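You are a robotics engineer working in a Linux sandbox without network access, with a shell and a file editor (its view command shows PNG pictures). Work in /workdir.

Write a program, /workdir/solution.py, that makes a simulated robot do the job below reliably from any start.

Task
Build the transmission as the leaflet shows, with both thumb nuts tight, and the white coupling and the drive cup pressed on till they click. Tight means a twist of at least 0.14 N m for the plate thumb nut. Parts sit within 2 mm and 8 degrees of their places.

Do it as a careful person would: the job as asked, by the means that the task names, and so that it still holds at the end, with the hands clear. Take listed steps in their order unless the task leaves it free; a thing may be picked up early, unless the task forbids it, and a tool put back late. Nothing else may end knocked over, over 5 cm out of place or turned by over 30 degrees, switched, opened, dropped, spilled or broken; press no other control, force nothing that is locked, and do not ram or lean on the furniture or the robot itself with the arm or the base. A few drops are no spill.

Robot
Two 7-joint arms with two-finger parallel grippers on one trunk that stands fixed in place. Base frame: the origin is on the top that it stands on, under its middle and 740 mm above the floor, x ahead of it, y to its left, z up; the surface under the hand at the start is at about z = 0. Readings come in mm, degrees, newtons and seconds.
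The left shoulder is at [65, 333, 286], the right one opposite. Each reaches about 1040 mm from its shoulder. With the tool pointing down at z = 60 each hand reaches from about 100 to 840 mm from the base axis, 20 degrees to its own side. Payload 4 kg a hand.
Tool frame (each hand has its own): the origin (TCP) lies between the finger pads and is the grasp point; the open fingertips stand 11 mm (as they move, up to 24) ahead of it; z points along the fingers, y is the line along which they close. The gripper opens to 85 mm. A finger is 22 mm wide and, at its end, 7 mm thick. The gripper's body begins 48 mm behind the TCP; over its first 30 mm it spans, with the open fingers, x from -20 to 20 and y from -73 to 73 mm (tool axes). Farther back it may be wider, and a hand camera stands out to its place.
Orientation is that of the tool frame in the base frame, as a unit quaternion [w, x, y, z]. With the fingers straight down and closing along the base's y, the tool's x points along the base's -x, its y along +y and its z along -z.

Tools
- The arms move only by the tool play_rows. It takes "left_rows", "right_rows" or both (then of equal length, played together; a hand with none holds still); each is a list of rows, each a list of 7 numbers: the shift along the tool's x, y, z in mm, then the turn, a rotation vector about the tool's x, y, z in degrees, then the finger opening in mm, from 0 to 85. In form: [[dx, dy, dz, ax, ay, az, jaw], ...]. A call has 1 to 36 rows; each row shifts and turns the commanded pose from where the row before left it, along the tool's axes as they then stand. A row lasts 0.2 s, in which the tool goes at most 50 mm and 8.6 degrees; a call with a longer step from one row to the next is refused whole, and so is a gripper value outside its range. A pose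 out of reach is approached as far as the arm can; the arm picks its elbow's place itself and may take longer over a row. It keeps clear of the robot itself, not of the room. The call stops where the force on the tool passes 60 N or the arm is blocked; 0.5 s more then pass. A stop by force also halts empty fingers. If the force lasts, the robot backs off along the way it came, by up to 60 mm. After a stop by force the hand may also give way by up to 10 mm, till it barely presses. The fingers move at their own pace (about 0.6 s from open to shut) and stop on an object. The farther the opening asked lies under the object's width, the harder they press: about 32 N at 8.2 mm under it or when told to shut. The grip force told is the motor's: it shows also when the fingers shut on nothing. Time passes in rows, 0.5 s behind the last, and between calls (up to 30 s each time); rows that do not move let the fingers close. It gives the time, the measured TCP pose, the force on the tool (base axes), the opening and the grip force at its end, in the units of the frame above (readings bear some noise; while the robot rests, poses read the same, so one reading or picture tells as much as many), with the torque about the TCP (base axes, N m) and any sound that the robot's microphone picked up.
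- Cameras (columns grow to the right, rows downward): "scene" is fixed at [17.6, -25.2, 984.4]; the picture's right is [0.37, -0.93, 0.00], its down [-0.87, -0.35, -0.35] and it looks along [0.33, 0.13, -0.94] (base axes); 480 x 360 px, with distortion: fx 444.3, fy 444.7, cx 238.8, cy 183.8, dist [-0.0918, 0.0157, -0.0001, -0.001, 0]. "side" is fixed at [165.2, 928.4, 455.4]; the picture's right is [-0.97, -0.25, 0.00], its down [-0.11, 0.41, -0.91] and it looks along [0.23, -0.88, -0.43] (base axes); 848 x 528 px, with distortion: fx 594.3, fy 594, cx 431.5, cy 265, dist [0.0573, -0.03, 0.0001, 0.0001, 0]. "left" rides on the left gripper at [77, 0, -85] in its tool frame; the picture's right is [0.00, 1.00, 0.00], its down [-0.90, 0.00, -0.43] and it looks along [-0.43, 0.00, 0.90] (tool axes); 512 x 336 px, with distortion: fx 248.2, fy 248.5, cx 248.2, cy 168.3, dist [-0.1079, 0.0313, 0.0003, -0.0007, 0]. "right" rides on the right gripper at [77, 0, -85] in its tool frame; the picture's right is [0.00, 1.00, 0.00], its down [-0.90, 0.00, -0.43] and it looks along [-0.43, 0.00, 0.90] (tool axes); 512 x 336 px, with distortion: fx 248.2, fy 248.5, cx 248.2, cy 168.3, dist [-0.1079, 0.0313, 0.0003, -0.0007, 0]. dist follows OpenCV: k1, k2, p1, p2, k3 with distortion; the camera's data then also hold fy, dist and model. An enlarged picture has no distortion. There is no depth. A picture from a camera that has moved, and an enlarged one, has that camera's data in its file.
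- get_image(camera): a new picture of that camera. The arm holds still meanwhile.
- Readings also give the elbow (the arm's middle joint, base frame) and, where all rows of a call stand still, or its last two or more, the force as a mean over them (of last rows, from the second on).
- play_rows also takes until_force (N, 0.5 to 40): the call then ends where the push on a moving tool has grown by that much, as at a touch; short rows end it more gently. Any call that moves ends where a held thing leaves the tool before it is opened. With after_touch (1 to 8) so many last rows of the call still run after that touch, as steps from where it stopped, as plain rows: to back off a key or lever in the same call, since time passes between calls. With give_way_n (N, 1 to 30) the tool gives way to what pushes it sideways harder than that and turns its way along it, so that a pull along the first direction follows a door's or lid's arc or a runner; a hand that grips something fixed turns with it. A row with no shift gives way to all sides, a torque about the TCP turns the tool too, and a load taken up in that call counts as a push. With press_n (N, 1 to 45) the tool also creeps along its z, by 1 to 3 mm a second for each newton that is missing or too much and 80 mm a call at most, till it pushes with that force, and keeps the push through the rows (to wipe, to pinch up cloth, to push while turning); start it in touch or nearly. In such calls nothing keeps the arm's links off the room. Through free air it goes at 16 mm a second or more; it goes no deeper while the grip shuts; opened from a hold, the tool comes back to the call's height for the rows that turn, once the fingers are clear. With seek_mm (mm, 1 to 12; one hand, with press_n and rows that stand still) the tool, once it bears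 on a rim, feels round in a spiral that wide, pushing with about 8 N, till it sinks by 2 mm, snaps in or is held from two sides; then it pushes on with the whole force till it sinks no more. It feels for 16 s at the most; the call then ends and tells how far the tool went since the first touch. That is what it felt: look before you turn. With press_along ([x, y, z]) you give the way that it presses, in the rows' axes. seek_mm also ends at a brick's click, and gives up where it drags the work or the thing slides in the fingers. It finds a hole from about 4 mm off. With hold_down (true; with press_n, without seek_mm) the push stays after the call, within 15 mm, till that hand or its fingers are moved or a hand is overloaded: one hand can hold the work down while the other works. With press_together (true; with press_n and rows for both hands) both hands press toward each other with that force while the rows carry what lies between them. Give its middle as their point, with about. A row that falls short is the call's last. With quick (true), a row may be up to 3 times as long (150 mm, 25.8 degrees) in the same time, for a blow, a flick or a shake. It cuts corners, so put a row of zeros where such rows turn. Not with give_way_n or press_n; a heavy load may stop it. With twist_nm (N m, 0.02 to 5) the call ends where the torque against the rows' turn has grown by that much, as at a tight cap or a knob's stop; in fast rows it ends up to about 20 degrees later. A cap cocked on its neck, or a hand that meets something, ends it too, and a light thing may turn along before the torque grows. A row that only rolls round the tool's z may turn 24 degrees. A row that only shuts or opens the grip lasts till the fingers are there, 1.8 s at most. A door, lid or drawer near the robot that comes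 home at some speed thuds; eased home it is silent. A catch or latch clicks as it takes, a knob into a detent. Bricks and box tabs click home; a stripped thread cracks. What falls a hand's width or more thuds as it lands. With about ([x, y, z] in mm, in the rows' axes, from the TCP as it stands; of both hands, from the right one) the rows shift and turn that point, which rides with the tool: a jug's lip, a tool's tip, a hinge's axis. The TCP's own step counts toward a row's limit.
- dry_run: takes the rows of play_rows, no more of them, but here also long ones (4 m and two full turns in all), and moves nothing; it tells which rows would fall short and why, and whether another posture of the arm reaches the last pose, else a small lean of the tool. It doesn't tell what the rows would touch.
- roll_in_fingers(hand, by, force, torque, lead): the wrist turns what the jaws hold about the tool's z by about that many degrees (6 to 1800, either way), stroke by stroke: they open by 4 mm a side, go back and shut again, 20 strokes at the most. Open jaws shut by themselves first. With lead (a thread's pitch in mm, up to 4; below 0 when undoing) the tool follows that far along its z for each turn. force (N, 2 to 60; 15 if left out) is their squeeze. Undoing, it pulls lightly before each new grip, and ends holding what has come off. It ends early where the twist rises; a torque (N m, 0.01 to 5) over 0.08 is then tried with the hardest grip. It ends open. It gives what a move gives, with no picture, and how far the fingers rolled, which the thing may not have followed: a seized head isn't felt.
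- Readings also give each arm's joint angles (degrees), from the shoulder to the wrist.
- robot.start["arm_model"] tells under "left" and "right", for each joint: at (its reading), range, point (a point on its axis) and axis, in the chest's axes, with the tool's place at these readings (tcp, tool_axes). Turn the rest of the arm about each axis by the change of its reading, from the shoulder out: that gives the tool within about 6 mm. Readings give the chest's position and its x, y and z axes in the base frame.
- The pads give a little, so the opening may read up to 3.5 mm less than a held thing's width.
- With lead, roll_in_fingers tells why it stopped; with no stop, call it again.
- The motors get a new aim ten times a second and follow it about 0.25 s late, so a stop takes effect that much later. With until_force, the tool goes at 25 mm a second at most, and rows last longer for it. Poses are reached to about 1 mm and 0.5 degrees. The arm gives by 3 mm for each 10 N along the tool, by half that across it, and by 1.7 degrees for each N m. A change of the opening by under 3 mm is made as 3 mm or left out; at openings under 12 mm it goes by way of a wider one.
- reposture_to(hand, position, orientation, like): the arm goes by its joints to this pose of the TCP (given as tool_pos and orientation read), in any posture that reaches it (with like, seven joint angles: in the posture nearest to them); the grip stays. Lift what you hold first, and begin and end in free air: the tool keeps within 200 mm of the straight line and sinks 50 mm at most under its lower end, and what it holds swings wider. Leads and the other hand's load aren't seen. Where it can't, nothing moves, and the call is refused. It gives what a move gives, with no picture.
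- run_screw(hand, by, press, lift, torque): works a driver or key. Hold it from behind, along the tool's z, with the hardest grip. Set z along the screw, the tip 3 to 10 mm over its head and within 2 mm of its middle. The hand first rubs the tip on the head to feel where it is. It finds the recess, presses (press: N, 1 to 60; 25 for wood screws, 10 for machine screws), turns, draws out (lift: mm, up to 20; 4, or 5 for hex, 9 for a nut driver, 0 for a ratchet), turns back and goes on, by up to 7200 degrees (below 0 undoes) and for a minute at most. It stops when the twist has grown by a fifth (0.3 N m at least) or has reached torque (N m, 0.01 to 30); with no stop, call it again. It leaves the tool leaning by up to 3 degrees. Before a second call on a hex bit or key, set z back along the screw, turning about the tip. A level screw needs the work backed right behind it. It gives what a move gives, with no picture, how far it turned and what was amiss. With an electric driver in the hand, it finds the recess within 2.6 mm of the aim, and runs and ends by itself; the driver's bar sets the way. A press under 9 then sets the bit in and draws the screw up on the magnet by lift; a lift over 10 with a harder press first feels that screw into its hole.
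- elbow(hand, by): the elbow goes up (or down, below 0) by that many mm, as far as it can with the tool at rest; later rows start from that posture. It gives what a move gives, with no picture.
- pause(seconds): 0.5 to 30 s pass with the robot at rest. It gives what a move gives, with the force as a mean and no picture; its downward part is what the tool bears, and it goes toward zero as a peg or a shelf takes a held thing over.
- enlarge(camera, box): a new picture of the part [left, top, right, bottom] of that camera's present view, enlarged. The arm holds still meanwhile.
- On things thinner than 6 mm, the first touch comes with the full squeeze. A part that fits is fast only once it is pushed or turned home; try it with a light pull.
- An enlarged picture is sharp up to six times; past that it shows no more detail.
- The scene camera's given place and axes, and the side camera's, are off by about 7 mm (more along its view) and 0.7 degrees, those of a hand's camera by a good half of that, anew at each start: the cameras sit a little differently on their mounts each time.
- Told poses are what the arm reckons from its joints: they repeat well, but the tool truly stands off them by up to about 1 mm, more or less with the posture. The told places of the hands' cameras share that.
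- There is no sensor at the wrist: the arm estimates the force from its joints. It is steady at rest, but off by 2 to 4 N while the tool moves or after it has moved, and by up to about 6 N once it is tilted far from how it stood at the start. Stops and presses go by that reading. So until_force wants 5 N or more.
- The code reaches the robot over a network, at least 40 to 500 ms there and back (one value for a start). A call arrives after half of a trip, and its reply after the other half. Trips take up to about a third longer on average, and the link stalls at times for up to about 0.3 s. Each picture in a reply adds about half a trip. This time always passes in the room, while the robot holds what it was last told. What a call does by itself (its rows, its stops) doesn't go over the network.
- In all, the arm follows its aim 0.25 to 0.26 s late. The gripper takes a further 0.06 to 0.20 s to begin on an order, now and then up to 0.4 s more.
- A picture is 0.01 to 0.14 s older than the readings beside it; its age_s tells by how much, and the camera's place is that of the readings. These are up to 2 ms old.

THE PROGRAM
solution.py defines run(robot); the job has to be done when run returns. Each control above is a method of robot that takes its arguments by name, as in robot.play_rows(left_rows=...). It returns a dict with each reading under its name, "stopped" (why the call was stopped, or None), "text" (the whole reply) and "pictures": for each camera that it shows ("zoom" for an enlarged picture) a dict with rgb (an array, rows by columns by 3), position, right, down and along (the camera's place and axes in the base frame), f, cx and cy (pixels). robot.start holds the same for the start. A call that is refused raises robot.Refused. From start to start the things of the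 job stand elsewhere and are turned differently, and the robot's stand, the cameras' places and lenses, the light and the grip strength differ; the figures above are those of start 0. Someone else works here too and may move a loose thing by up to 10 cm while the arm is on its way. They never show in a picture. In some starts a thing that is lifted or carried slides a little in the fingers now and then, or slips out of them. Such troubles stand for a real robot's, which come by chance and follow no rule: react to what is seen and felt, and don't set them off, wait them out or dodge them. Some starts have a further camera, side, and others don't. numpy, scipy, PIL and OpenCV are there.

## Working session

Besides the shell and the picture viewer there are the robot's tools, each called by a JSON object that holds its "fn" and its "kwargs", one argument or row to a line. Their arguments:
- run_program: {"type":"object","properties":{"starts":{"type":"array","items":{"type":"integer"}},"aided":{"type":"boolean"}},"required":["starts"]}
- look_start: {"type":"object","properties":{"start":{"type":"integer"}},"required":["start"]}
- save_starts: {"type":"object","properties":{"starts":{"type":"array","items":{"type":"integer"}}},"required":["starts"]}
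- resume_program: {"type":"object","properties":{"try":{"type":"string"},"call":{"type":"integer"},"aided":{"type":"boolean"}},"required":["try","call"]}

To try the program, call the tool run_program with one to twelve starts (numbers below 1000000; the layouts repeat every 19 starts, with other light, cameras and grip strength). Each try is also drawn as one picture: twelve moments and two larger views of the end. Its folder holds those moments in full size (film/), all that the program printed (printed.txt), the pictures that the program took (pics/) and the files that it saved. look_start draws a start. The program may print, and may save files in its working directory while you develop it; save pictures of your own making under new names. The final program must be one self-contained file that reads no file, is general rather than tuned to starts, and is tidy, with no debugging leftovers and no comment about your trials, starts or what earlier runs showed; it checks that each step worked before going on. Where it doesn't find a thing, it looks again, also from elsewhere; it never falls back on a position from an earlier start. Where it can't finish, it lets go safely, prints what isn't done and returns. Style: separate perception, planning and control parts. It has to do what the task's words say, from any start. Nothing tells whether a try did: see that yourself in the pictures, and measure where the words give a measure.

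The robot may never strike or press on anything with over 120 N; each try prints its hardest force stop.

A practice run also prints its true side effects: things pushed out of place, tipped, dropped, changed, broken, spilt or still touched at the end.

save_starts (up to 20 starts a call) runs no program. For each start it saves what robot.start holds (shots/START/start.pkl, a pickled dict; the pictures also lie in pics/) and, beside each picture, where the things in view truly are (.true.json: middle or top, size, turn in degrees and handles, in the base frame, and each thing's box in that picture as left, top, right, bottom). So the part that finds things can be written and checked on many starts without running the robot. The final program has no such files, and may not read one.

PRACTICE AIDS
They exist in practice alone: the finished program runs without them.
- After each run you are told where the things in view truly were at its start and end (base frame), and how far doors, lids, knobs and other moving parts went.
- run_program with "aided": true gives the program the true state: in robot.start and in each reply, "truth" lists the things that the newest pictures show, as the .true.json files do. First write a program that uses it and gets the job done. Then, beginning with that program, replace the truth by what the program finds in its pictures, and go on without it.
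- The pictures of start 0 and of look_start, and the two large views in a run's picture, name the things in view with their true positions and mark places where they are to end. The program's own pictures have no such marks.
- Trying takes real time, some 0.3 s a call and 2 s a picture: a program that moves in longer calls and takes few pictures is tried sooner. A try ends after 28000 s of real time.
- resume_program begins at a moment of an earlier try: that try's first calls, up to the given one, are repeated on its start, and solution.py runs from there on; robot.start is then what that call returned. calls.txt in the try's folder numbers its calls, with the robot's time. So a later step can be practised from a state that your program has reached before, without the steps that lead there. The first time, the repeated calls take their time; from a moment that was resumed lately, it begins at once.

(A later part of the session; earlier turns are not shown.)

```bash
cd /workdir; wc -l src/*.py; ls dev; ls runs | tail -30
```

```text
   221 src/a_head.py
   189 src/b_kit.py
   321 src/c_see.py
   547 src/d_scene.py
    53 src/e_plan.py
   395 src/f_grasp.py
   241 src/g_arm.py
   407 src/h_job.py
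  2374 total
all_scenes.sh
ba.py
cal_test.py
chart.py
col.py
common.py
corr.pkl
crops.py
d2.py
dbg.py
dims.py
ed.py
emp.py
fit0.py
g1.py
g2.py
g3.py
kin0.py
leaf.py
lib0.py
mc.py
mk.py
mont.py
pl.py
pl2.py
plan_test.py
q1.py
reg.py
rp.py
scene_test.py
show.py
st2.py
stat.py
t1_.py
t2_.py
t_debug.py
t_drop.py
t_survey.py
top.py
x_jit.py
016_start22
016_start25
016_start27
016_start5
017_start39
017_start41
017_start42
017_start43
017_start45
017_start46
017_start47
017_start48
017_start49
017_start50
017_start51
017_start52
018_start47
019_start47
020_start53
020_start54
020_start55
020_start56
020_start57
020_start58
020_start59
020_start60
020_start61
020_start62
020_start63
020_start64
```

```bash
cd /workdir; cat src/h_job.py
```

```text
# ======================================================================================
# Control: taking, fitting and fastening parts
# ======================================================================================

SNUG, TIGHT = 0.18, 0.26  # N m; the twist at which a nut is down, and that with which it is finished
PUSHES = (20, 30, 40)     # N; for cup and coupling
PROBES = ((0, 0), (0.8, 0), (-0.8, 0), (0, 0.8), (0, -0.8), (0, 0))  # aims beside a seat, along the hand's axes


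def surroundings(part, margin):
    """Points in and round a part."""
    low, high = part.shape.low - margin, part.shape.high + margin
    return apply(part.pose, grid(*(np.linspace(a, b, 4) for a, b in zip(low, high))))


class Errand:
    """What one hand does for one slot."""

    def __init__(self, crew, plan):
        self.crew, self.scene, self.plan, self.slot = crew, crew.scene, plan, plan.slot
        self.arm = crew.engage(plan.hand)

    def hover(self, stance):
        return shift(z=stance.rise) @ stance.part @ self.plan.grip.tool

    def look_at_base(self, points):
        """Measures the base anew, in two views of points. Returns the views."""
        views = self.crew.look(self.arm, self.hover(self.plan.place), points)
        base = find_base_again(views, self.scene, [self.scene.base], self.slot)
        if base is None:
            self.scene.doubt = self.scene.base[:3, 3]
            raise Trouble("the base is no longer where it was")
        self.scene.base = base.pose
        return views

    def inspect(self):
        """Makes sure that the slot's part is in it. Returns how far over its seat it is."""
        scene, slot, kind = self.scene, self.slot, self.slot.kind
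        reach = 95 if kind is PLATE else 42
        views = self.look_at_base(apply(slot.pose(scene.base), grid(span(reach, reach), (-32, 0, 32), (0, kind.height))))
        found = find_in_slot(slot, views, scene)
        limits = (1.8, 8.5, 12) if kind in FASTENED else (1.8, 1.8, 6)
        aside, over, tilt = misfit(found, slot.pose(scene.base))
        if found.score > kind.evident and np.less((aside, over, tilt), limits).all():
            return over
        slot.filled = False
        if found.score > 1.3 * kind.evident:
            scene.loose.append(found)
        else:
            scene.doubt = found.middle
        raise Trouble(f"the {kind.name} is not in its place")

    def carry_out(self):
        self.inspect()
        self.slot.done = True


class Handling(Errand):
    """One transfer, from the look at the loose part to the check of it in its slot."""

    def carry_out(self):
        self.kind = self.plan.part.kind
        try:
            self.take(self.approach())
            if self.slot:
                self.fit()
            else:
                self.set_down(self.plan.place)
        except Trouble:
            self.withdraw()
            raise
        if self.slot and self.kind not in FASTENED:
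            super().carry_out()

    def holding(self):
        return -4 < self.arm.opening - self.plan.grip.width < 2.5

    def forget(self, why):
        """Takes the part out of the scene, so that it is sought again."""
        self.scene.loose.remove(self.plan.part)
        self.scene.doubt = self.plan.part.middle
        return Trouble(why)

    def approach(self):
        """Measures the loose part and brings the open fingers just over it. Returns its pose."""
        arm, plan, scene, part = self.arm, self.plan, self.scene, self.plan.part
        arm.set_jaw(plan.pick.opening)
        views = self.crew.look(arm, self.hover(plan.pick), surroundings(part, 8))
        found = find_again(part, views, scene)
        if found is None:
            scene.mistaken.append(part)
            raise self.forget(f"the {self.kind.name} is no longer where it was")
        pose, expected = alike(found, plan.pick.part), part.middle
        if angle_between(pose[:3, 2], plan.pick.part[:3, 2]) > 8 or np.linalg.norm(found.middle - expected) > 7:
            part.pose, part.unsure = found.pose, found.score < 0.3
            raise Trouble(f"the {self.kind.name} lies otherwise than it seemed")
        tool = pose @ plan.grip.tool
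        self.crew.travel(arm, shift(z=plan.pick.rise) @ tool, plan.pick.joints)
        clearance = surroundings(found, 0)[:, 2].max() + 6 - apply(tool, arm.outline())[:, 2].min()
        arm.go(shift(z=clearance) @ tool, 25)
        last, hiders = arm.look_at(surroundings(found, 4)), neighbours(part, scene)
        found = settled(found, views + [last], scene, hiders)
        if not still_there(found, views, last, hiders):
            raise self.forget(f"the {self.kind.name} has been moved")
        return alike(found, pose)

    def take(self, pose):
        arm, plan = self.arm, self.plan
        tool = pose @ plan.grip.tool
        if arm.feel(tool, 4):
            arm.rise(1.5)
        elif (lag := arm.pose[2, 3] - tool[2, 3]) > 0.4:
            arm.feel(shift(z=-lag) @ tool)
        if arm.pose[2, 3] < tool[2, 3] + 0.6 * self.kind.hold:
            arm.set_jaw(plan.grip.width - 9)
        if not self.holding():
            self.scene.failed.append(tool)
            arm.set_jaw(plan.pick.opening)
            raise self.forget(f"the fingers did not get hold of the {self.kind.name}")
        self.scene.loose.remove(plan.part)
        plan.pick.part, arm.load = pose, part_at(self.kind, centred(inverse(arm.pose) @ pose, plan.grip))
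        arm.rise(12, 4)
        arm.rise(plan.pick.rise - 12, 15)
        self.check_load()

    def check_load(self):
        """Measures how the part sits in the fingers now."""
        arm = self.arm
        view = arm.look_at(surroundings(arm.riders(arm.pose)[1], 4), see_load=True)
        if not self.holding():
            raise Trouble(f"the {self.kind.name} has slipped out of the fingers")
        found = find_in_hand(self.kind, view.tool @ arm.load.pose, view.tool, [view])
        if found.score > LIKELY:
            arm.load = part_at(self.kind, inverse(view.tool) @ found.pose)

    def tool_for(self, pose, height):
        """The tool's pose with the held part at a height over a pose."""
        return shift(z=height) @ pose @ inverse(self.arm.load.pose)

    def over(self, seat):
        """How far the held part's foot is over a seat."""
        return (self.arm.pose @ self.arm.load.pose - seat)[2, 3]

    def let_go(self, opening):
        self.arm.set_jaw(opening)
        self.arm.load = None
        self.arm.clear()

    def fit(self):
        arm, plan, scene, slot = self.arm, self.plan, self.scene, self.slot
        views = self.look_at_base(apply(scene.base, grid(span(80, 20), span(28, 14), (LOWER_TOP, slot.mouth))))
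        seat, depth = spun_like(find_seat(slot, views, scene), plan.place.part), slot.mouth - slot.z
        self.crew.travel(arm, self.tool_for(seat, plan.place.rise), plan.place.joints)
        misses = []
        for probe in PROBES:
            arm.go(self.tool_for(seat, depth + 18), 15)
            close = arm.look_at(apply(slot.pose(scene.base), grid((-30, 30), (-28, 28), [depth])))
            self.check_load()
            seat = spun_like(find_seat(slot, views + [close], scene), seat)
            aim = seat @ shift(*probe)
            arm.go(self.tool_for(aim, depth + 6), 6)
            if self.insert(aim, misses):
                slot.filled = True
                return self.let_go(plan.place.opening)
            misses.append(self.over(seat))
            arm.rise(max(depth + 10 - self.over(seat), 6), 6)
            if min(misses) > 6 and len(misses) == 3:
                break
        scene.failed.append(self.tool_for(seat, 0))
        scene.question(slot)
        raise Trouble(f"the {self.kind.name} does not go in")

    def insert(self, seat, misses):
        """Lowers the held part into its seat, and feels for the way where it catches. Returns whether it is in.
        A bearing sinks so little before the fingertips land that a miss, on the rim, may have to tell the level."""
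        arm, kind = self.arm, self.kind
        arm.feel(self.tool_for(seat, -4))
        if kind is BEARING:
            stands_out = apply(inverse(arm.load.pose), hand_points(self.plan.grip.width))[:, 2].min()
            limit = max(POCKET_DEPTH - 0.5 * min(stands_out, POCKET_DEPTH), *(miss - 1.3 for miss in misses), 0)
            limit = 5.0 if len(misses) == len(PROBES) - 1 else min(limit, 4.2)
        else:
            limit = 7.5 if kind is NUT else 5.5
            if self.holding() and self.over(seat) > 4.2:
                self.work_in(seat)
        if not self.holding():
            raise Trouble(f"the {kind.name} has slipped out of the fingers")
        return self.over(seat) < limit and np.linalg.norm((arm.pose @ arm.load.pose - seat)[:2, 3]) < 3.5

    def work_in(self, seat):
        """Pushes on what is to be fastened, turns a gear to and fro while it bears on other teeth,
        and feels round for the way with anything else."""
        arm = self.arm
        if self.kind in FASTENED:
            arm.press(8)
        elif self.kind in GEARS and self.over(seat) > self.slot.mouth - self.slot.z + 1.5:
            turns = [arm.load.pose @ turn("z", a) @ inverse(arm.load.pose) for a in [2] * 5 + [-2] * 10 + [2] * 5]
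            arm.press(6, [untwist(step) for step in turns])
        else:
            arm.press(8, seek_mm=3)

    def set_down(self, stance):
        arm = self.arm
        self.crew.travel(arm, self.tool_for(stance.part, stance.rise), stance.joints)
        self.check_load()
        arm.go(self.tool_for(stance.part, 18), 15)
        arm.feel(self.tool_for(stance.part, -8))
        part = part_at(self.kind, stance.part)
        part.pose = shift(z=sunk(part, self.scene)) @ part.pose
        self.scene.loose.append(part)
        self.let_go(stance.opening)

    def withdraw(self):
        """Puts back what the hand still holds, or notes where it has dropped it."""
        arm = self.arm
        for _ in range(3):
            arm.set_jaw(arm.jaw)
            if arm.load and not self.holding():
                self.scene.doubt, arm.load = arm.riders(arm.pose)[1].middle, None
            with contextlib.suppress(Trouble):
                arm.clear()
                if arm.load:
                    self.set_down(self.plan.pick)
                return
        if arm.load:
            raise GiveUp(f"the {self.kind.name} can't be put down")


class Fastening(Errand):
    """Tightens a nut that sits on its stud, or presses cup or coupling home."""

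    def carry_out(self):
        arm, plan, slot = self.arm, self.plan, self.slot
        arm.set_jaw(plan.place.opening)
        over = self.inspect()
        tool = shift(z=over) @ spun_like(slot.pose(self.scene.base), plan.place.part) @ plan.grip.tool
        self.crew.travel(arm, shift(z=plan.place.rise) @ tool, plan.place.joints)
        try:
            arm.go(shift(z=14) @ tool, 15)
            fast = self.tighten(tool) if slot.kind is NUT else self.press_home(tool)
        finally:
            arm.set_jaw(plan.place.opening)
            arm.clear()
        over = self.inspect()
        if not (over < 1.8 and fast or over < 0.9 and slot.kind is not NUT):
            raise Trouble(f"the {slot.kind.name} is not fast yet")
        slot.done = True

    def tighten(self, tool):
        if self.arm.feel(tool, 3):
            raise Trouble("the fingers met something beside the nut")
        snug = any(self.arm.roll(1080, SNUG) for _ in range(4))
        if snug:
            self.arm.roll(40, TIGHT)
        return snug

    def press_home(self, tool):
        self.arm.feel(shift(z=-4) @ tool)
        for force in PUSHES:
            self.arm.press(force)
            if "snap" in self.crew.link.heard:
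                return True
        return False


class Dragging(Errand):
    """Draws a loose part away from what keeps the fingers from gripping it."""

    def carry_out(self):
        arm, plan = self.arm, self.plan
        tool = plan.place.part @ plan.grip.tool
        arm.set_jaw(0)
        self.crew.travel(arm, self.hover(plan.place), plan.place.joints)
        try:
            arm.go(shift(z=10) @ tool, 15)
            if arm.feel(shift(z=-6) @ tool):
                arm.press(TOUCH, [np.r_[plan.way @ tool[:3, :3] / 12, 0, 0, 0]] * 12)
        finally:
            arm.clear()


# ======================================================================================
# The job
# ======================================================================================

ATTEMPTS = 16  # for each slot


class Job:
    def __init__(self, robot):
        self.scene = Scene()
        self.crew = Crew(robot, self.scene)

    def survey(self):
        crew = self.crew
        hands = sorted(crew.arms, key=lambda hand: hand != crew.busy)
        return [view for hand in hands for view in crew.survey(hand, survey_poses(hand, crew.arms[hand].camera))]

    def explore(self):
        """Looks the table over, and corrects the hands' cameras on the base."""
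        crew, scene = self.crew, self.scene
        crew.begin()
        views = self.survey()
        for arm in crew.arms.values():
            arm.camera.wood = wood_tint([view for view in views if view.camera is arm.camera])
        read_room(scene, views)
        base = find_plate(BASE, views, scene, scene.fixtures())
        if base is None:
            raise GiveUp("the base is not in sight")
        scene.base = base.pose
        for hand in reversed(crew.arms):
            arm = crew.engage(hand)
            face = apply(scene.base, grid((-90, 90), (-30, 30), [LOWER_TOP]))
            close = [arm.look_at(face) for _ in crew.visit(arm, calibration_poses(hand, scene.base))]
            scene.base = calibrate(arm.camera, close, scene.base, scene.fixtures())
        read_room(scene, views)
        look_over(scene, views)

    def sweeps(self):
        """Ever wider looks: round the doubtful place, at the assembly, over the table, and at all of it closely."""
        crew, scene = self.crew, self.scene
        doubt, base = scene.doubt, scene.base[:3, 3]
        if doubt is not None:
            yield crew.survey_round(doubt)
            if np.linalg.norm((doubt - base)[:2]) > 60:
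                yield crew.survey_round(base)
        yield self.survey()
        for place in grid((480, 280, 100), np.arange(scene.right + 110, scene.left, 220)):
            yield crew.survey_round(place)

    def examine(self, kind):
        """Takes a close look at the parts of a kind that the wide views left unsure."""
        scene = self.scene
        for part in [part for part in scene.loose if part.kind is kind and part.unsure]:
            part.unsure = False
            if views := self.crew.close_up(surroundings(part, 14)):
                found = find_again(part, views, scene)
                scene.loose.remove(part)
                (scene.loose if found else scene.mistaken).append(found or part)

    def search(self, kind):
        """Looks till every part of a kind is accounted for."""
        scene = self.scene
        for views in filter(None, self.sweeps()):
            if len(close := views_of(scene.base[:3, 3], views)) > 1:
                if base := find_base_again(close, scene, [scene.base]) or find_moved_base(views, scene):
                    scene.base = base.pose
            look_over(scene, views, anyhow=True)
            self.examine(kind)
            scene.claim()
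            if not scene.missing(kind):
                break
        scene.doubt = None

    def step(self, slot):
        """Does the next thing that a slot needs."""
        crew, scene = self.crew, self.scene
        self.examine(slot.kind)
        if scene.doubt is not None or not (slot.filled or scene.at_hand(slot.kind)):
            self.search(slot.kind)
        if slot.filled:
            plan = plan_visit(scene, slot, crew.room, crew.postures(), crew.busy)
            (Fastening if slot.kind in FASTENED else Errand)(crew, plan).carry_out()
        elif plan := plan_transfer(scene, slot, crew.room, crew.postures(), crew.busy):
            Handling(crew, plan).carry_out()
        else:
            self.free(scene.at_hand(slot.kind)[0])

    def free(self, part):
        """Has a part that can't be gripped looked at again; if that has been done, draws it aside first."""
        crew, scene = self.crew, self.scene
        scene.doubt, again = part.middle, any(part.distance(place) < DRAG for place in scene.awkward)
        scene.awkward.append(part.middle)
        if not again:
            raise Trouble(f"the {part.kind.name} can't be gripped where it seems to lie")
        Dragging(crew, plan_drag(scene, part, crew.room, crew.postures())).carry_out()

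    def build(self):
        """Works on the first slot that isn't done, till all are."""
        attempts, last = dict.fromkeys(self.scene.slots, ATTEMPTS), None
        while slot := next((slot for slot in self.scene.slots if not slot.done), None):
            if not attempts[slot]:
                raise GiveUp(f"the {slot.name} can't be fitted")
            if slot is not last:
                self.crew.link.heard, last = "", slot
            attempts[slot] -= 1
            try:
                self.step(slot)
            except Trouble as trouble:
                print(f"{slot.name}: {trouble}")

    def finish(self):
        """Takes the hands clear and tells what isn't done."""
        with contextlib.suppress(Trouble):
            self.crew.park()
        left = [slot.name for slot in self.scene.slots if not slot.done]
        print("Not done: " + ", ".join(left) if left else "The transmission is built.")


def run(robot):
    job = Job(robot)
    try:
        job.explore()
        job.build()
    except (Trouble, GiveUp) as reason:
        print(f"Giving up: {reason}")
    job.finish()
```

```bash
cd /workdir; cat src/a_head.py src/b_kit.py
```

```text
"""Builds the crawler transmission shown on the leaflet, with two arms and their hand cameras.

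Parts of this file: geometry, the kit, perception, planning, control and the job.
Lengths are in mm and angles in degrees; a pose is a 4 x 4 matrix.
"""
import contextlib
import itertools
import math
from dataclasses import dataclass, field
from enum import IntEnum
from functools import cache, cached_property

import cv2
import numpy as np
from scipy import ndimage, optimize
from scipy.spatial.transform import Rotation


class Trouble(Exception):
    """A step did not go as planned, and may be tried again."""


class GiveUp(Exception):
    """The job cannot be finished."""


# ======================================================================================
# Geometry
# ======================================================================================

def frame(rotation=np.eye(3), position=(0, 0, 0)):
    pose = np.eye(4)
    pose[:3, :3], pose[:3, 3] = rotation, position
    return pose


def inverse(pose):
    return np.linalg.inv(pose)


def apply(pose, points):
    return np.asarray(points) @ pose[:3, :3].T + pose[:3, 3]


def shift(x=0.0, y=0.0, z=0.0):
    return frame(position=(x, y, z))


def turn(axis, degrees):
    return frame(Rotation.from_euler(axis, degrees, degrees=True).as_matrix())


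def twist(step):
    """The pose for a shift (first three numbers) and a rotation vector (last three)."""
    return frame(Rotation.from_rotvec(step[3:], degrees=True).as_matrix(), step[:3])


def untwist(pose):
    return np.r_[pose[:3, 3], Rotation.from_matrix(pose[:3, :3]).as_rotvec(degrees=True)]


def unit(vectors):
    return vectors / (np.linalg.norm(vectors, axis=-1, keepdims=True) + 1e-12)


def angle_between(a, b):
    return math.degrees(math.acos(np.clip(np.dot(a, b), -1, 1)))


def lean(pose):
    """The angle between a pose's z and the vertical."""
    return angle_between(pose[:3, 2], (0, 0, 1))


def heading(pose):
    return math.degrees(math.atan2(pose[1, 0], pose[0, 0]))


def along(start, end):
    """A pose at the start whose z points to the end."""
    return frame(Rotation.align_vectors([end - start], [(0, 0, 1)])[0].as_matrix(), start)


def spun_like(pose, other):
    """The pose, turned about its z so that its x comes nearest to the other's."""
    return pose @ turn("z", heading(inverse(pose) @ other))


def grid(*axes):
    return np.stack(np.meshgrid(*axes, indexing="ij"), -1).reshape(-1, len(axes)).astype(float)


def span(reach, step):
    count = math.ceil(reach / step)
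    return np.arange(-count, count + 1) * step


def circle(radius, z, x=0.0):
    """Edge samples (point and tangent) on a level circle."""
    angle = np.linspace(0, 2 * np.pi, max(16, int(5 * radius)), endpoint=False)
    cos, sin = np.cos(angle), np.sin(angle)
    return np.stack([x + radius * cos, radius * sin, z + 0 * angle, -sin, cos, 0 * angle], 1)


def line(start, end, step):
    start, end = np.array(start, float), np.array(end, float)
    count = max(2, int(np.linalg.norm(end - start) / step))
    share = (np.arange(count) + 0.5)[:, None] / count
    return np.hstack([start + share * (end - start), np.tile(unit(end - start), (count, 1))])


def polygon(corners, z, step=2.5):
    return np.vstack([line((*a, z), (*b, z), step) for a, b in zip(corners, corners[1:] + corners[:1])])


class Shape:
    """A union of upright cylinders (x, y, radius, z0, z1) and boxes (low corner, high corner),
    with its sharp edges and, from the lowest up, its bores (x, radius, z0, z1)."""

    def __init__(self, edges=(), cylinders=(), boxes=(), bores=()):
        self.edges = np.vstack([np.zeros((0, 6)), *edges])
        self.cylinders, self.bores = list(cylinders), list(bores)
        self.boxes = [(np.array(low, float), np.array(high, float)) for low, high in boxes]
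        bounds = self.boxes + [((x - r, y - r, z0), (x + r, y + r, z1)) for x, y, r, z0, z1 in self.cylinders]
        self.low, self.high = np.min([b[0] for b in bounds], 0), np.max([b[1] for b in bounds], 0)
        self.middle = (self.low + self.high) / 2
        self.size = np.linalg.norm(self.high - self.low) / 2

    def corners(self):
        return grid(*zip(self.low, self.high))

    def distance(self, points):
        """The distance of points from the solid; below zero inside it."""
        nearest = np.full(points.shape[:-1], np.inf)
        gaps = [np.maximum(low - points, points - high) for low, high in self.boxes]
        for x, y, radius, z0, z1 in self.cylinders:
            gaps.append(np.stack([np.hypot(points[..., 0] - x, points[..., 1] - y) - radius,
                                  np.maximum(z0 - points[..., 2], points[..., 2] - z1)], -1))
        for gap in gaps:
            outside = np.sqrt((np.maximum(gap, 0) ** 2).sum(-1))
            nearest = np.minimum(nearest, outside + np.minimum(gap.max(-1), 0))
        return nearest

    def relief(self, points):
        """The height of the solid's top, straight over or under points."""
        flat, level = points[..., :2], np.full(points.shape[:-1], -np.inf)
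        tops = [(((flat > low[:2]) & (flat < high[:2])).all(-1), high[2]) for low, high in self.boxes]
        tops += [(np.linalg.norm(flat - (x, y), axis=-1) < radius, z1) for x, y, radius, _, z1 in self.cylinders]
        for within, top in tops:
            level[within & (level < top)] = top
        for x, radius, z0, z1 in reversed(self.bores):
            level[(np.linalg.norm(flat - (x, 0), axis=-1) < radius) & (level == z1)] = z0
        return level

    def hides(self, points, eye, margin):
        """Which points the solid, grown by a margin, hides from the eye."""
        points, hidden = points.copy(), np.zeros(len(points), bool)
        for x, radius, z0, z1 in self.bores:
            within = (np.hypot(points[:, 0] - x, points[:, 1]) < radius + 0.1) & \
                     (points[:, 2] > z0 - 0.1) & (points[:, 2] < z1)
            inner = points[within]
            points[within] = inner + (eye - inner) * ((z1 - inner[:, 2]) / (eye[2] - inner[:, 2]))[:, None]
            hidden |= within & (np.hypot(points[:, 0] - x, points[:, 1]) > radius + 0.1)
        ray = eye - points + 1e-9
        for low, high in self.boxes:
            a, b = (low - margin - points) / ray, (high + margin - points) / ray
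            hidden |= np.maximum(np.minimum(a, b).max(1), 0) < np.minimum(np.maximum(a, b).min(1), 1)
        for x, y, radius, z0, z1 in self.cylinders:
            a, b = (z0 - margin - points[:, 2]) / ray[:, 2], (z1 + margin - points[:, 2]) / ray[:, 2]
            enter, leave = np.maximum(np.minimum(a, b), 0), np.minimum(np.maximum(a, b), 1)
            off, flat = points[:, :2] - (x, y), ray[:, :2]
            closest = np.clip(-(off * flat).sum(1) / (flat ** 2).sum(1), enter, leave)
            hidden |= (enter < leave) & (((off + closest[:, None] * flat) ** 2).sum(1) < (radius + margin) ** 2)
        return hidden

    def outline(self, eye):
        """Samples of the edges and silhouettes that an eye sees."""
        samples = [self.edges]
        for x, y, radius, z0, z1 in self.cylinders:
            away = math.hypot(eye[0] - x, eye[1] - y)
            if away > radius + 0.15 * abs(eye[2] - z1):
                for side in (-1, 1):
                    angle = math.atan2(eye[1] - y, eye[0] - x) + side * math.acos(radius / away)
                    foot = (x + radius * math.cos(angle), y + radius * math.sin(angle))
                    step = 1.2 * math.hypot(away, eye[2] - z1) / away
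                    samples.append(line((*foot, z0), (*foot, z1), step))
        samples = np.vstack(samples)
        return samples[~self.hides(samples[:, :3], eye, -0.15)]


@dataclass(eq=False)
class Solid:
    shape: Shape
    pose: np.ndarray

    @property
    def middle(self):
        return apply(self.pose, self.shape.middle)

    def corners(self):
        return apply(self.pose, self.shape.corners())

    def distance(self, points):
        return self.shape.distance(apply(inverse(self.pose), points))

    def hides(self, points, eye, margin=0.7):
        back = inverse(self.pose)
        return self.shape.hides(apply(back, points), apply(back, eye), margin)




def gap(points, solids, radii=0.0):
    """The least distance from points, or from balls round them, to solids."""
    least = 60.0
    low, high = points.min(0), points.max(0)
    for solid in solids:
        middle = solid.middle
        if np.linalg.norm(np.clip(middle, low, high) - middle) < solid.shape.size + np.max(radii) + least:
            least = min(least, (solid.distance(points) - radii).min())
    return least
# ======================================================================================
# The kit and the robot's own measures
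# ======================================================================================

POCKETS = (-39.0, -11.0, 29.0)  # along the base, from its MOTOR end
STUDS = (-74.0, 74.0)
LOWER_TOP, UPPER_TOP, PLATE_THICKNESS, POCKET_DEPTH, STUD_TOP = 24.0, 63.0, 8.0, 4.0, 69.0
MAT_TOP, PEG_SHOULDER, PLATE_REST = 7.0, 14.0, 15.0
PITCH = 1.0  # of the studs' thread
HUB_FOOT = 8.7  # how far a shaft stands out under its hub
CUP_FIT, COUPLING_FIT = 8.0, 7.2  # how far it goes into them


Colour = IntEnum("Colour", "WOOD MAT RED BLUE BRASS GREY BLACK GLARE OTHER", start=0)


def plate_shape(bottom, on_block):
    """One of the two red plates; the lower one comes with its block and studs."""
    top = bottom + PLATE_THICKNESS
    floor = top - POCKET_DEPTH
    centres = ((72, 12), (-72, 12), (-72, -12), (72, -12))
    rim = [(x + 15.9 * math.cos(a), y + 15.9 * math.sin(a)) for quarter, (x, y) in enumerate(centres)
           for a in np.radians(90 * quarter + 22.5 * np.arange(5))]
    edges = [polygon(rim, top), polygon(rim, bottom)]
    edges += [circle(r, z, x) for x in POCKETS for r, z in ((11.55, top), (6.5, floor), (6.5, bottom))]
    bores = [(x, *bore) for x in POCKETS for bore in ((6.5, bottom, floor), (11.55, floor, top))]
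    boxes = [((-87.9, -12, bottom), (87.9, 12, top)), ((-72, -27.9, bottom), (72, 27.9, top))]
    cylinders = [(x, y, 15.7, bottom, top) for x, y in centres]
    if on_block:
        edges.append(polygon([(97.6, 41.8), (-97.6, 41.8), (-97.6, -41.8), (97.6, -41.8)], bottom - 0.4, 4))
        edges += [circle(2.05, STUD_TOP, x) for x in STUDS]
        boxes.append(((-97.6, -41.8, 0), (97.6, 41.8, bottom - 0.4)))
        cylinders += [(x, 0, 2.9, top, STUD_TOP - 1) for x in STUDS]
    else:
        edges += [circle(3.6, z, x) for x in STUDS for z in (top, bottom)]
        bores += [(x, 3.6, bottom, top) for x in STUDS]
    return Shape(edges, cylinders, boxes, bores)


def round_shape(cylinders, rims):
    return Shape([circle(*rim) for rim in rims], [(0, 0, *cylinder) for cylinder in cylinders])


def gear_shape(radius, height):
    return round_shape([(3.75, 1.1, height - 1.1), (5.85, HUB_FOOT, 35), (radius, 15, 27)],
                       [(2.65, height), (3.75, height - 1.1), (5.85, 35), (5.85, 27), (radius, 27),
                        (radius, 15), (5.85, 15), (5.85, HUB_FOOT), (3.75, 1.1), (2.65, 0)])


@dataclass(eq=False)
class Kind:
    """A sort of part. Its frame has the origin in the middle of its foot and z along its axis."""
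    name: str
    shape: Shape
    height: float
    zones: tuple = ()          # where it may be gripped, the best first: (z0, z1, width)
    hold: float = 8.0          # the length of contact with the pads that is wanted
    drop: float = 0.0          # how far over its seat it may be let go
    reversible: bool = False   # whether either end may be the top
    most_tilt: float = 90.0    # the largest angle between tool and axis when it is fitted
    colours: tuple = ()        # its own colour first, then those of shade and reflections
    rests: tuple = ()          # the leans in which it can lie when it isn't upright
    evident: float = 0.23      # the score that tells it in its slot from the empty slot


STEEL = (Colour.GREY, Colour.BLACK, Colour.WOOD, Colour.MAT, Colour.RED)
BRASS = (Colour.BRASS, Colour.GREY, Colour.BLACK, Colour.WOOD, Colour.OTHER)
BLACK = (Colour.BLACK, Colour.GREY)
BASE = Kind("base", plate_shape(LOWER_TOP - PLATE_THICKNESS, True), STUD_TOP)
PLATE = Kind("upper plate", plate_shape(0, False), 8, ((0, 8, 56),), most_tilt=0, evident=0.4)
BEARING = Kind("bearing", round_shape([(10.95, 0, 7)], [(r, z) for r in (10.82, 9.48, 5.6, 4.46) for z in (0, 7)]),
               7, ((0, 7, 22),), 4.2, 2.5, True, 22, (Colour.BLUE, *STEEL), (30, 90), 0.45)
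SMALL_GEAR = Kind("small gear", gear_shape(12.95, 56), 56, ((37, 55, 7.5), (15, 27, 23)), 15,
                  colours=BRASS, rests=(63, 90, 105))
IDLER_GEAR = Kind("idler gear", gear_shape(16.95, 48), 48, ((37, 47, 7.5), (15, 27, 31)), 10,
                  colours=STEEL, rests=(52, 90, 119))
LARGE_GEAR = Kind("large gear", gear_shape(24.9, 56), 56, ((37, 55, 7.5), (15, 27, 47)), 15,
                  colours=BLACK, rests=(37, 90, 124))
SLEEVE = Kind("sleeve", round_shape([(7.9, 0, 31)], [(r, z) for r in (7.85, 4.16) for z in (0, 31)]),
              31, ((0, 31, 15.5),), 14, reversible=True, colours=STEEL, rests=(30, 90))
NUT = Kind("thumb nut", round_shape([(9.05, 0, 13), (9.9, 2.5, 13)], [(9.9, 13), (3.25, 13), (9.05, 0), (3.25, 0)]),
           13, ((1, 13, 20),), 8, 4.0, reversible=True, most_tilt=40, colours=BRASS, rests=(34, 90))
CUP = Kind("drive cup", round_shape([(8.95, 0, 21)], [(8.83, 21), (6.73, 21), (5.95, 20.2), (8.9, 0), (4, 0)]),
           21, ((0, 21, 18),), 12, colours=BLACK, rests=(30, 90, 180))
COUPLING = Kind("coupling", round_shape([(8, 0, 9.4), (5.5, 9.4, 13.9)],
                                        [(8, 0), (8, 3.9), (8, 5.8), (8, 9.4), (5.5, 13.9), (4.5, 15), (4, 0)]),
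                15, ((0, 9.4, 16),), 7, 2.5, most_tilt=40, colours=(Colour.GREY,), rests=(30, 90, 180))
GEARS, FASTENED = (SMALL_GEAR, IDLER_GEAR, LARGE_GEAR), (NUT, CUP, COUPLING)
PEGGED = {BEARING: PEG_SHOULDER, PLATE: PLATE_REST}  # the levels at which they are laid out on pegs
ROUND_KINDS = (BEARING, *GEARS, SLEEVE, *FASTENED)


@dataclass(eq=False)
class Part(Solid):
    kind: Kind = None
    score: float = 0.0
    unsure: bool = False  # whether it wants a close look before anything is planned for it


def part_at(kind, pose, score=0.0):
    return Part(kind.shape, pose, kind, score)


@dataclass(eq=False)
class Slot:
    """A part's place in the finished transmission, in the base's frame."""
    name: str
    kind: Kind
    x: float
    z: float
    host: Kind     # what it goes on or into
    mouth: float   # the height at which its foot first meets the assembly
    filled: bool = False
    done: bool = False

    def pose(self, base):
        return base @ shift(self.x, 0, self.z)

    def part(self, base):
        return part_at(self.kind, self.pose(base))


def leaflet_steps():
    """The slots in the leaflet's order."""
    shafts, ends = list(zip(("motor", "idler", "axle"), POCKETS)), list(zip(("motor", "axle"), STUDS))
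    gears = list(zip(GEARS, POCKETS))
    lower, upper = LOWER_TOP - POCKET_DEPTH, UPPER_TOP - POCKET_DEPTH
    gear_foot = lower + BEARING.height - HUB_FOOT
    shaft_top = gear_foot + SMALL_GEAR.height
    return [*(Slot(f"lower {name} bearing", BEARING, x, lower, BASE, LOWER_TOP) for name, x in shafts),
            *(Slot(gear.name, gear, x, gear_foot, BEARING, lower + BEARING.height) for gear, x in gears),
            *(Slot(f"sleeve at the {name} end", SLEEVE, x, LOWER_TOP, BASE, STUD_TOP) for name, x in ends),
            Slot("upper plate", PLATE, 0, UPPER_TOP - PLATE_THICKNESS, BASE, shaft_top),
            *(Slot(f"upper {name} bearing", BEARING, x, upper, PLATE, shaft_top) for name, x in shafts),
            *(Slot(f"thumb nut at the {name} end", NUT, x, UPPER_TOP, BASE, STUD_TOP) for name, x in ends),
            Slot("drive cup", CUP, POCKETS[2], shaft_top - CUP_FIT, BEARING, shaft_top),
            Slot("coupling", COUPLING, POCKETS[0], shaft_top - COUPLING_FIT, BEARING, shaft_top)]


def box(low, high, pose=np.eye(4)):
    return Solid(Shape(boxes=[(low, high)]), pose)


def post(radius, bottom, top, pose):
    return Solid(Shape(cylinders=[(0, 0, radius, bottom, top)]), pose)


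def leaflet_stand(foot, width):
    """The leaning leaflet and the room behind it, from the middle of its front edge."""
    return box((0, -width / 2, -20), (250, width / 2, 305), foot @ turn("y", 25))


COLUMNS = {hand: Solid(Shape(cylinders=[(0, 0, 49, 0, 200), (0, 0, 64, 200, 345)]), shift(60, y))
           for hand, y in (("left", 330), ("right", -330))}
MAST = [post(52, 0, 85, shift()), box((-110, -28, 80), (77, 28, 108)), post(22, 0, 1000, shift(z=105) @ turn("y", -14))]
TOOL_DOWN = turn("y", 180)
FULL_OPENING, PAD_HALF_WIDTH, PAD_LENGTH, WRIST_LENGTH = 85.0, 11.0, 37.5, 310.0


def fingertip(opening):
    """How far the fingertips stand ahead of the TCP."""
    return math.sqrt(57.15 ** 2 - (opening / 2 - 6) ** 2) - 32.85


def finger_shape(opening):
    """The fingers and their links, as they block the hand camera's view."""
    half, tip = opening / 2, fingertip(opening)
    boxes = []
    for side in (-1, 1):
        for width, inner, outer, near, far in ((11, 0, 7.5, 0, 38), (7.5, 7, 13, 6, 42), (14, 2, 31, 37, 56),
                                               (20, -8, 42, 56, 75)):
            y = sorted((side * (half + inner), side * (half + outer)))
            boxes.append(((-width, y[0], tip - far), (width, y[1], tip - near)))
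    return Shape(boxes=boxes)


@cache
def hand_points(opening):
    """Points on the surface of the hand, in the tool's frame; close together at the fingertips."""
    body = [((-20, -73, -97), (20, 73, -48)), ((-38, -38, -175), (38, 38, -95)), ((-57, -15, -122), (-35, 15, -82)),
            ((35, -14, -118), (97, 14, -82)), ((30, -46, -175), (79, 46, -125))]
    found = []
    for low, high in finger_shape(opening).boxes + body:
        step = 4.5 if high[2] > fingertip(opening) - 10 else 14
        points = grid(*(np.linspace(a, b, 2 * math.ceil((b - a) / step / 2) + 1) for a, b in zip(low, high)))
        found.append(points[(np.isclose(points, low) | np.isclose(points, high)).sum(1) >= 2 - (step < 5)])
    return np.vstack(found)
```

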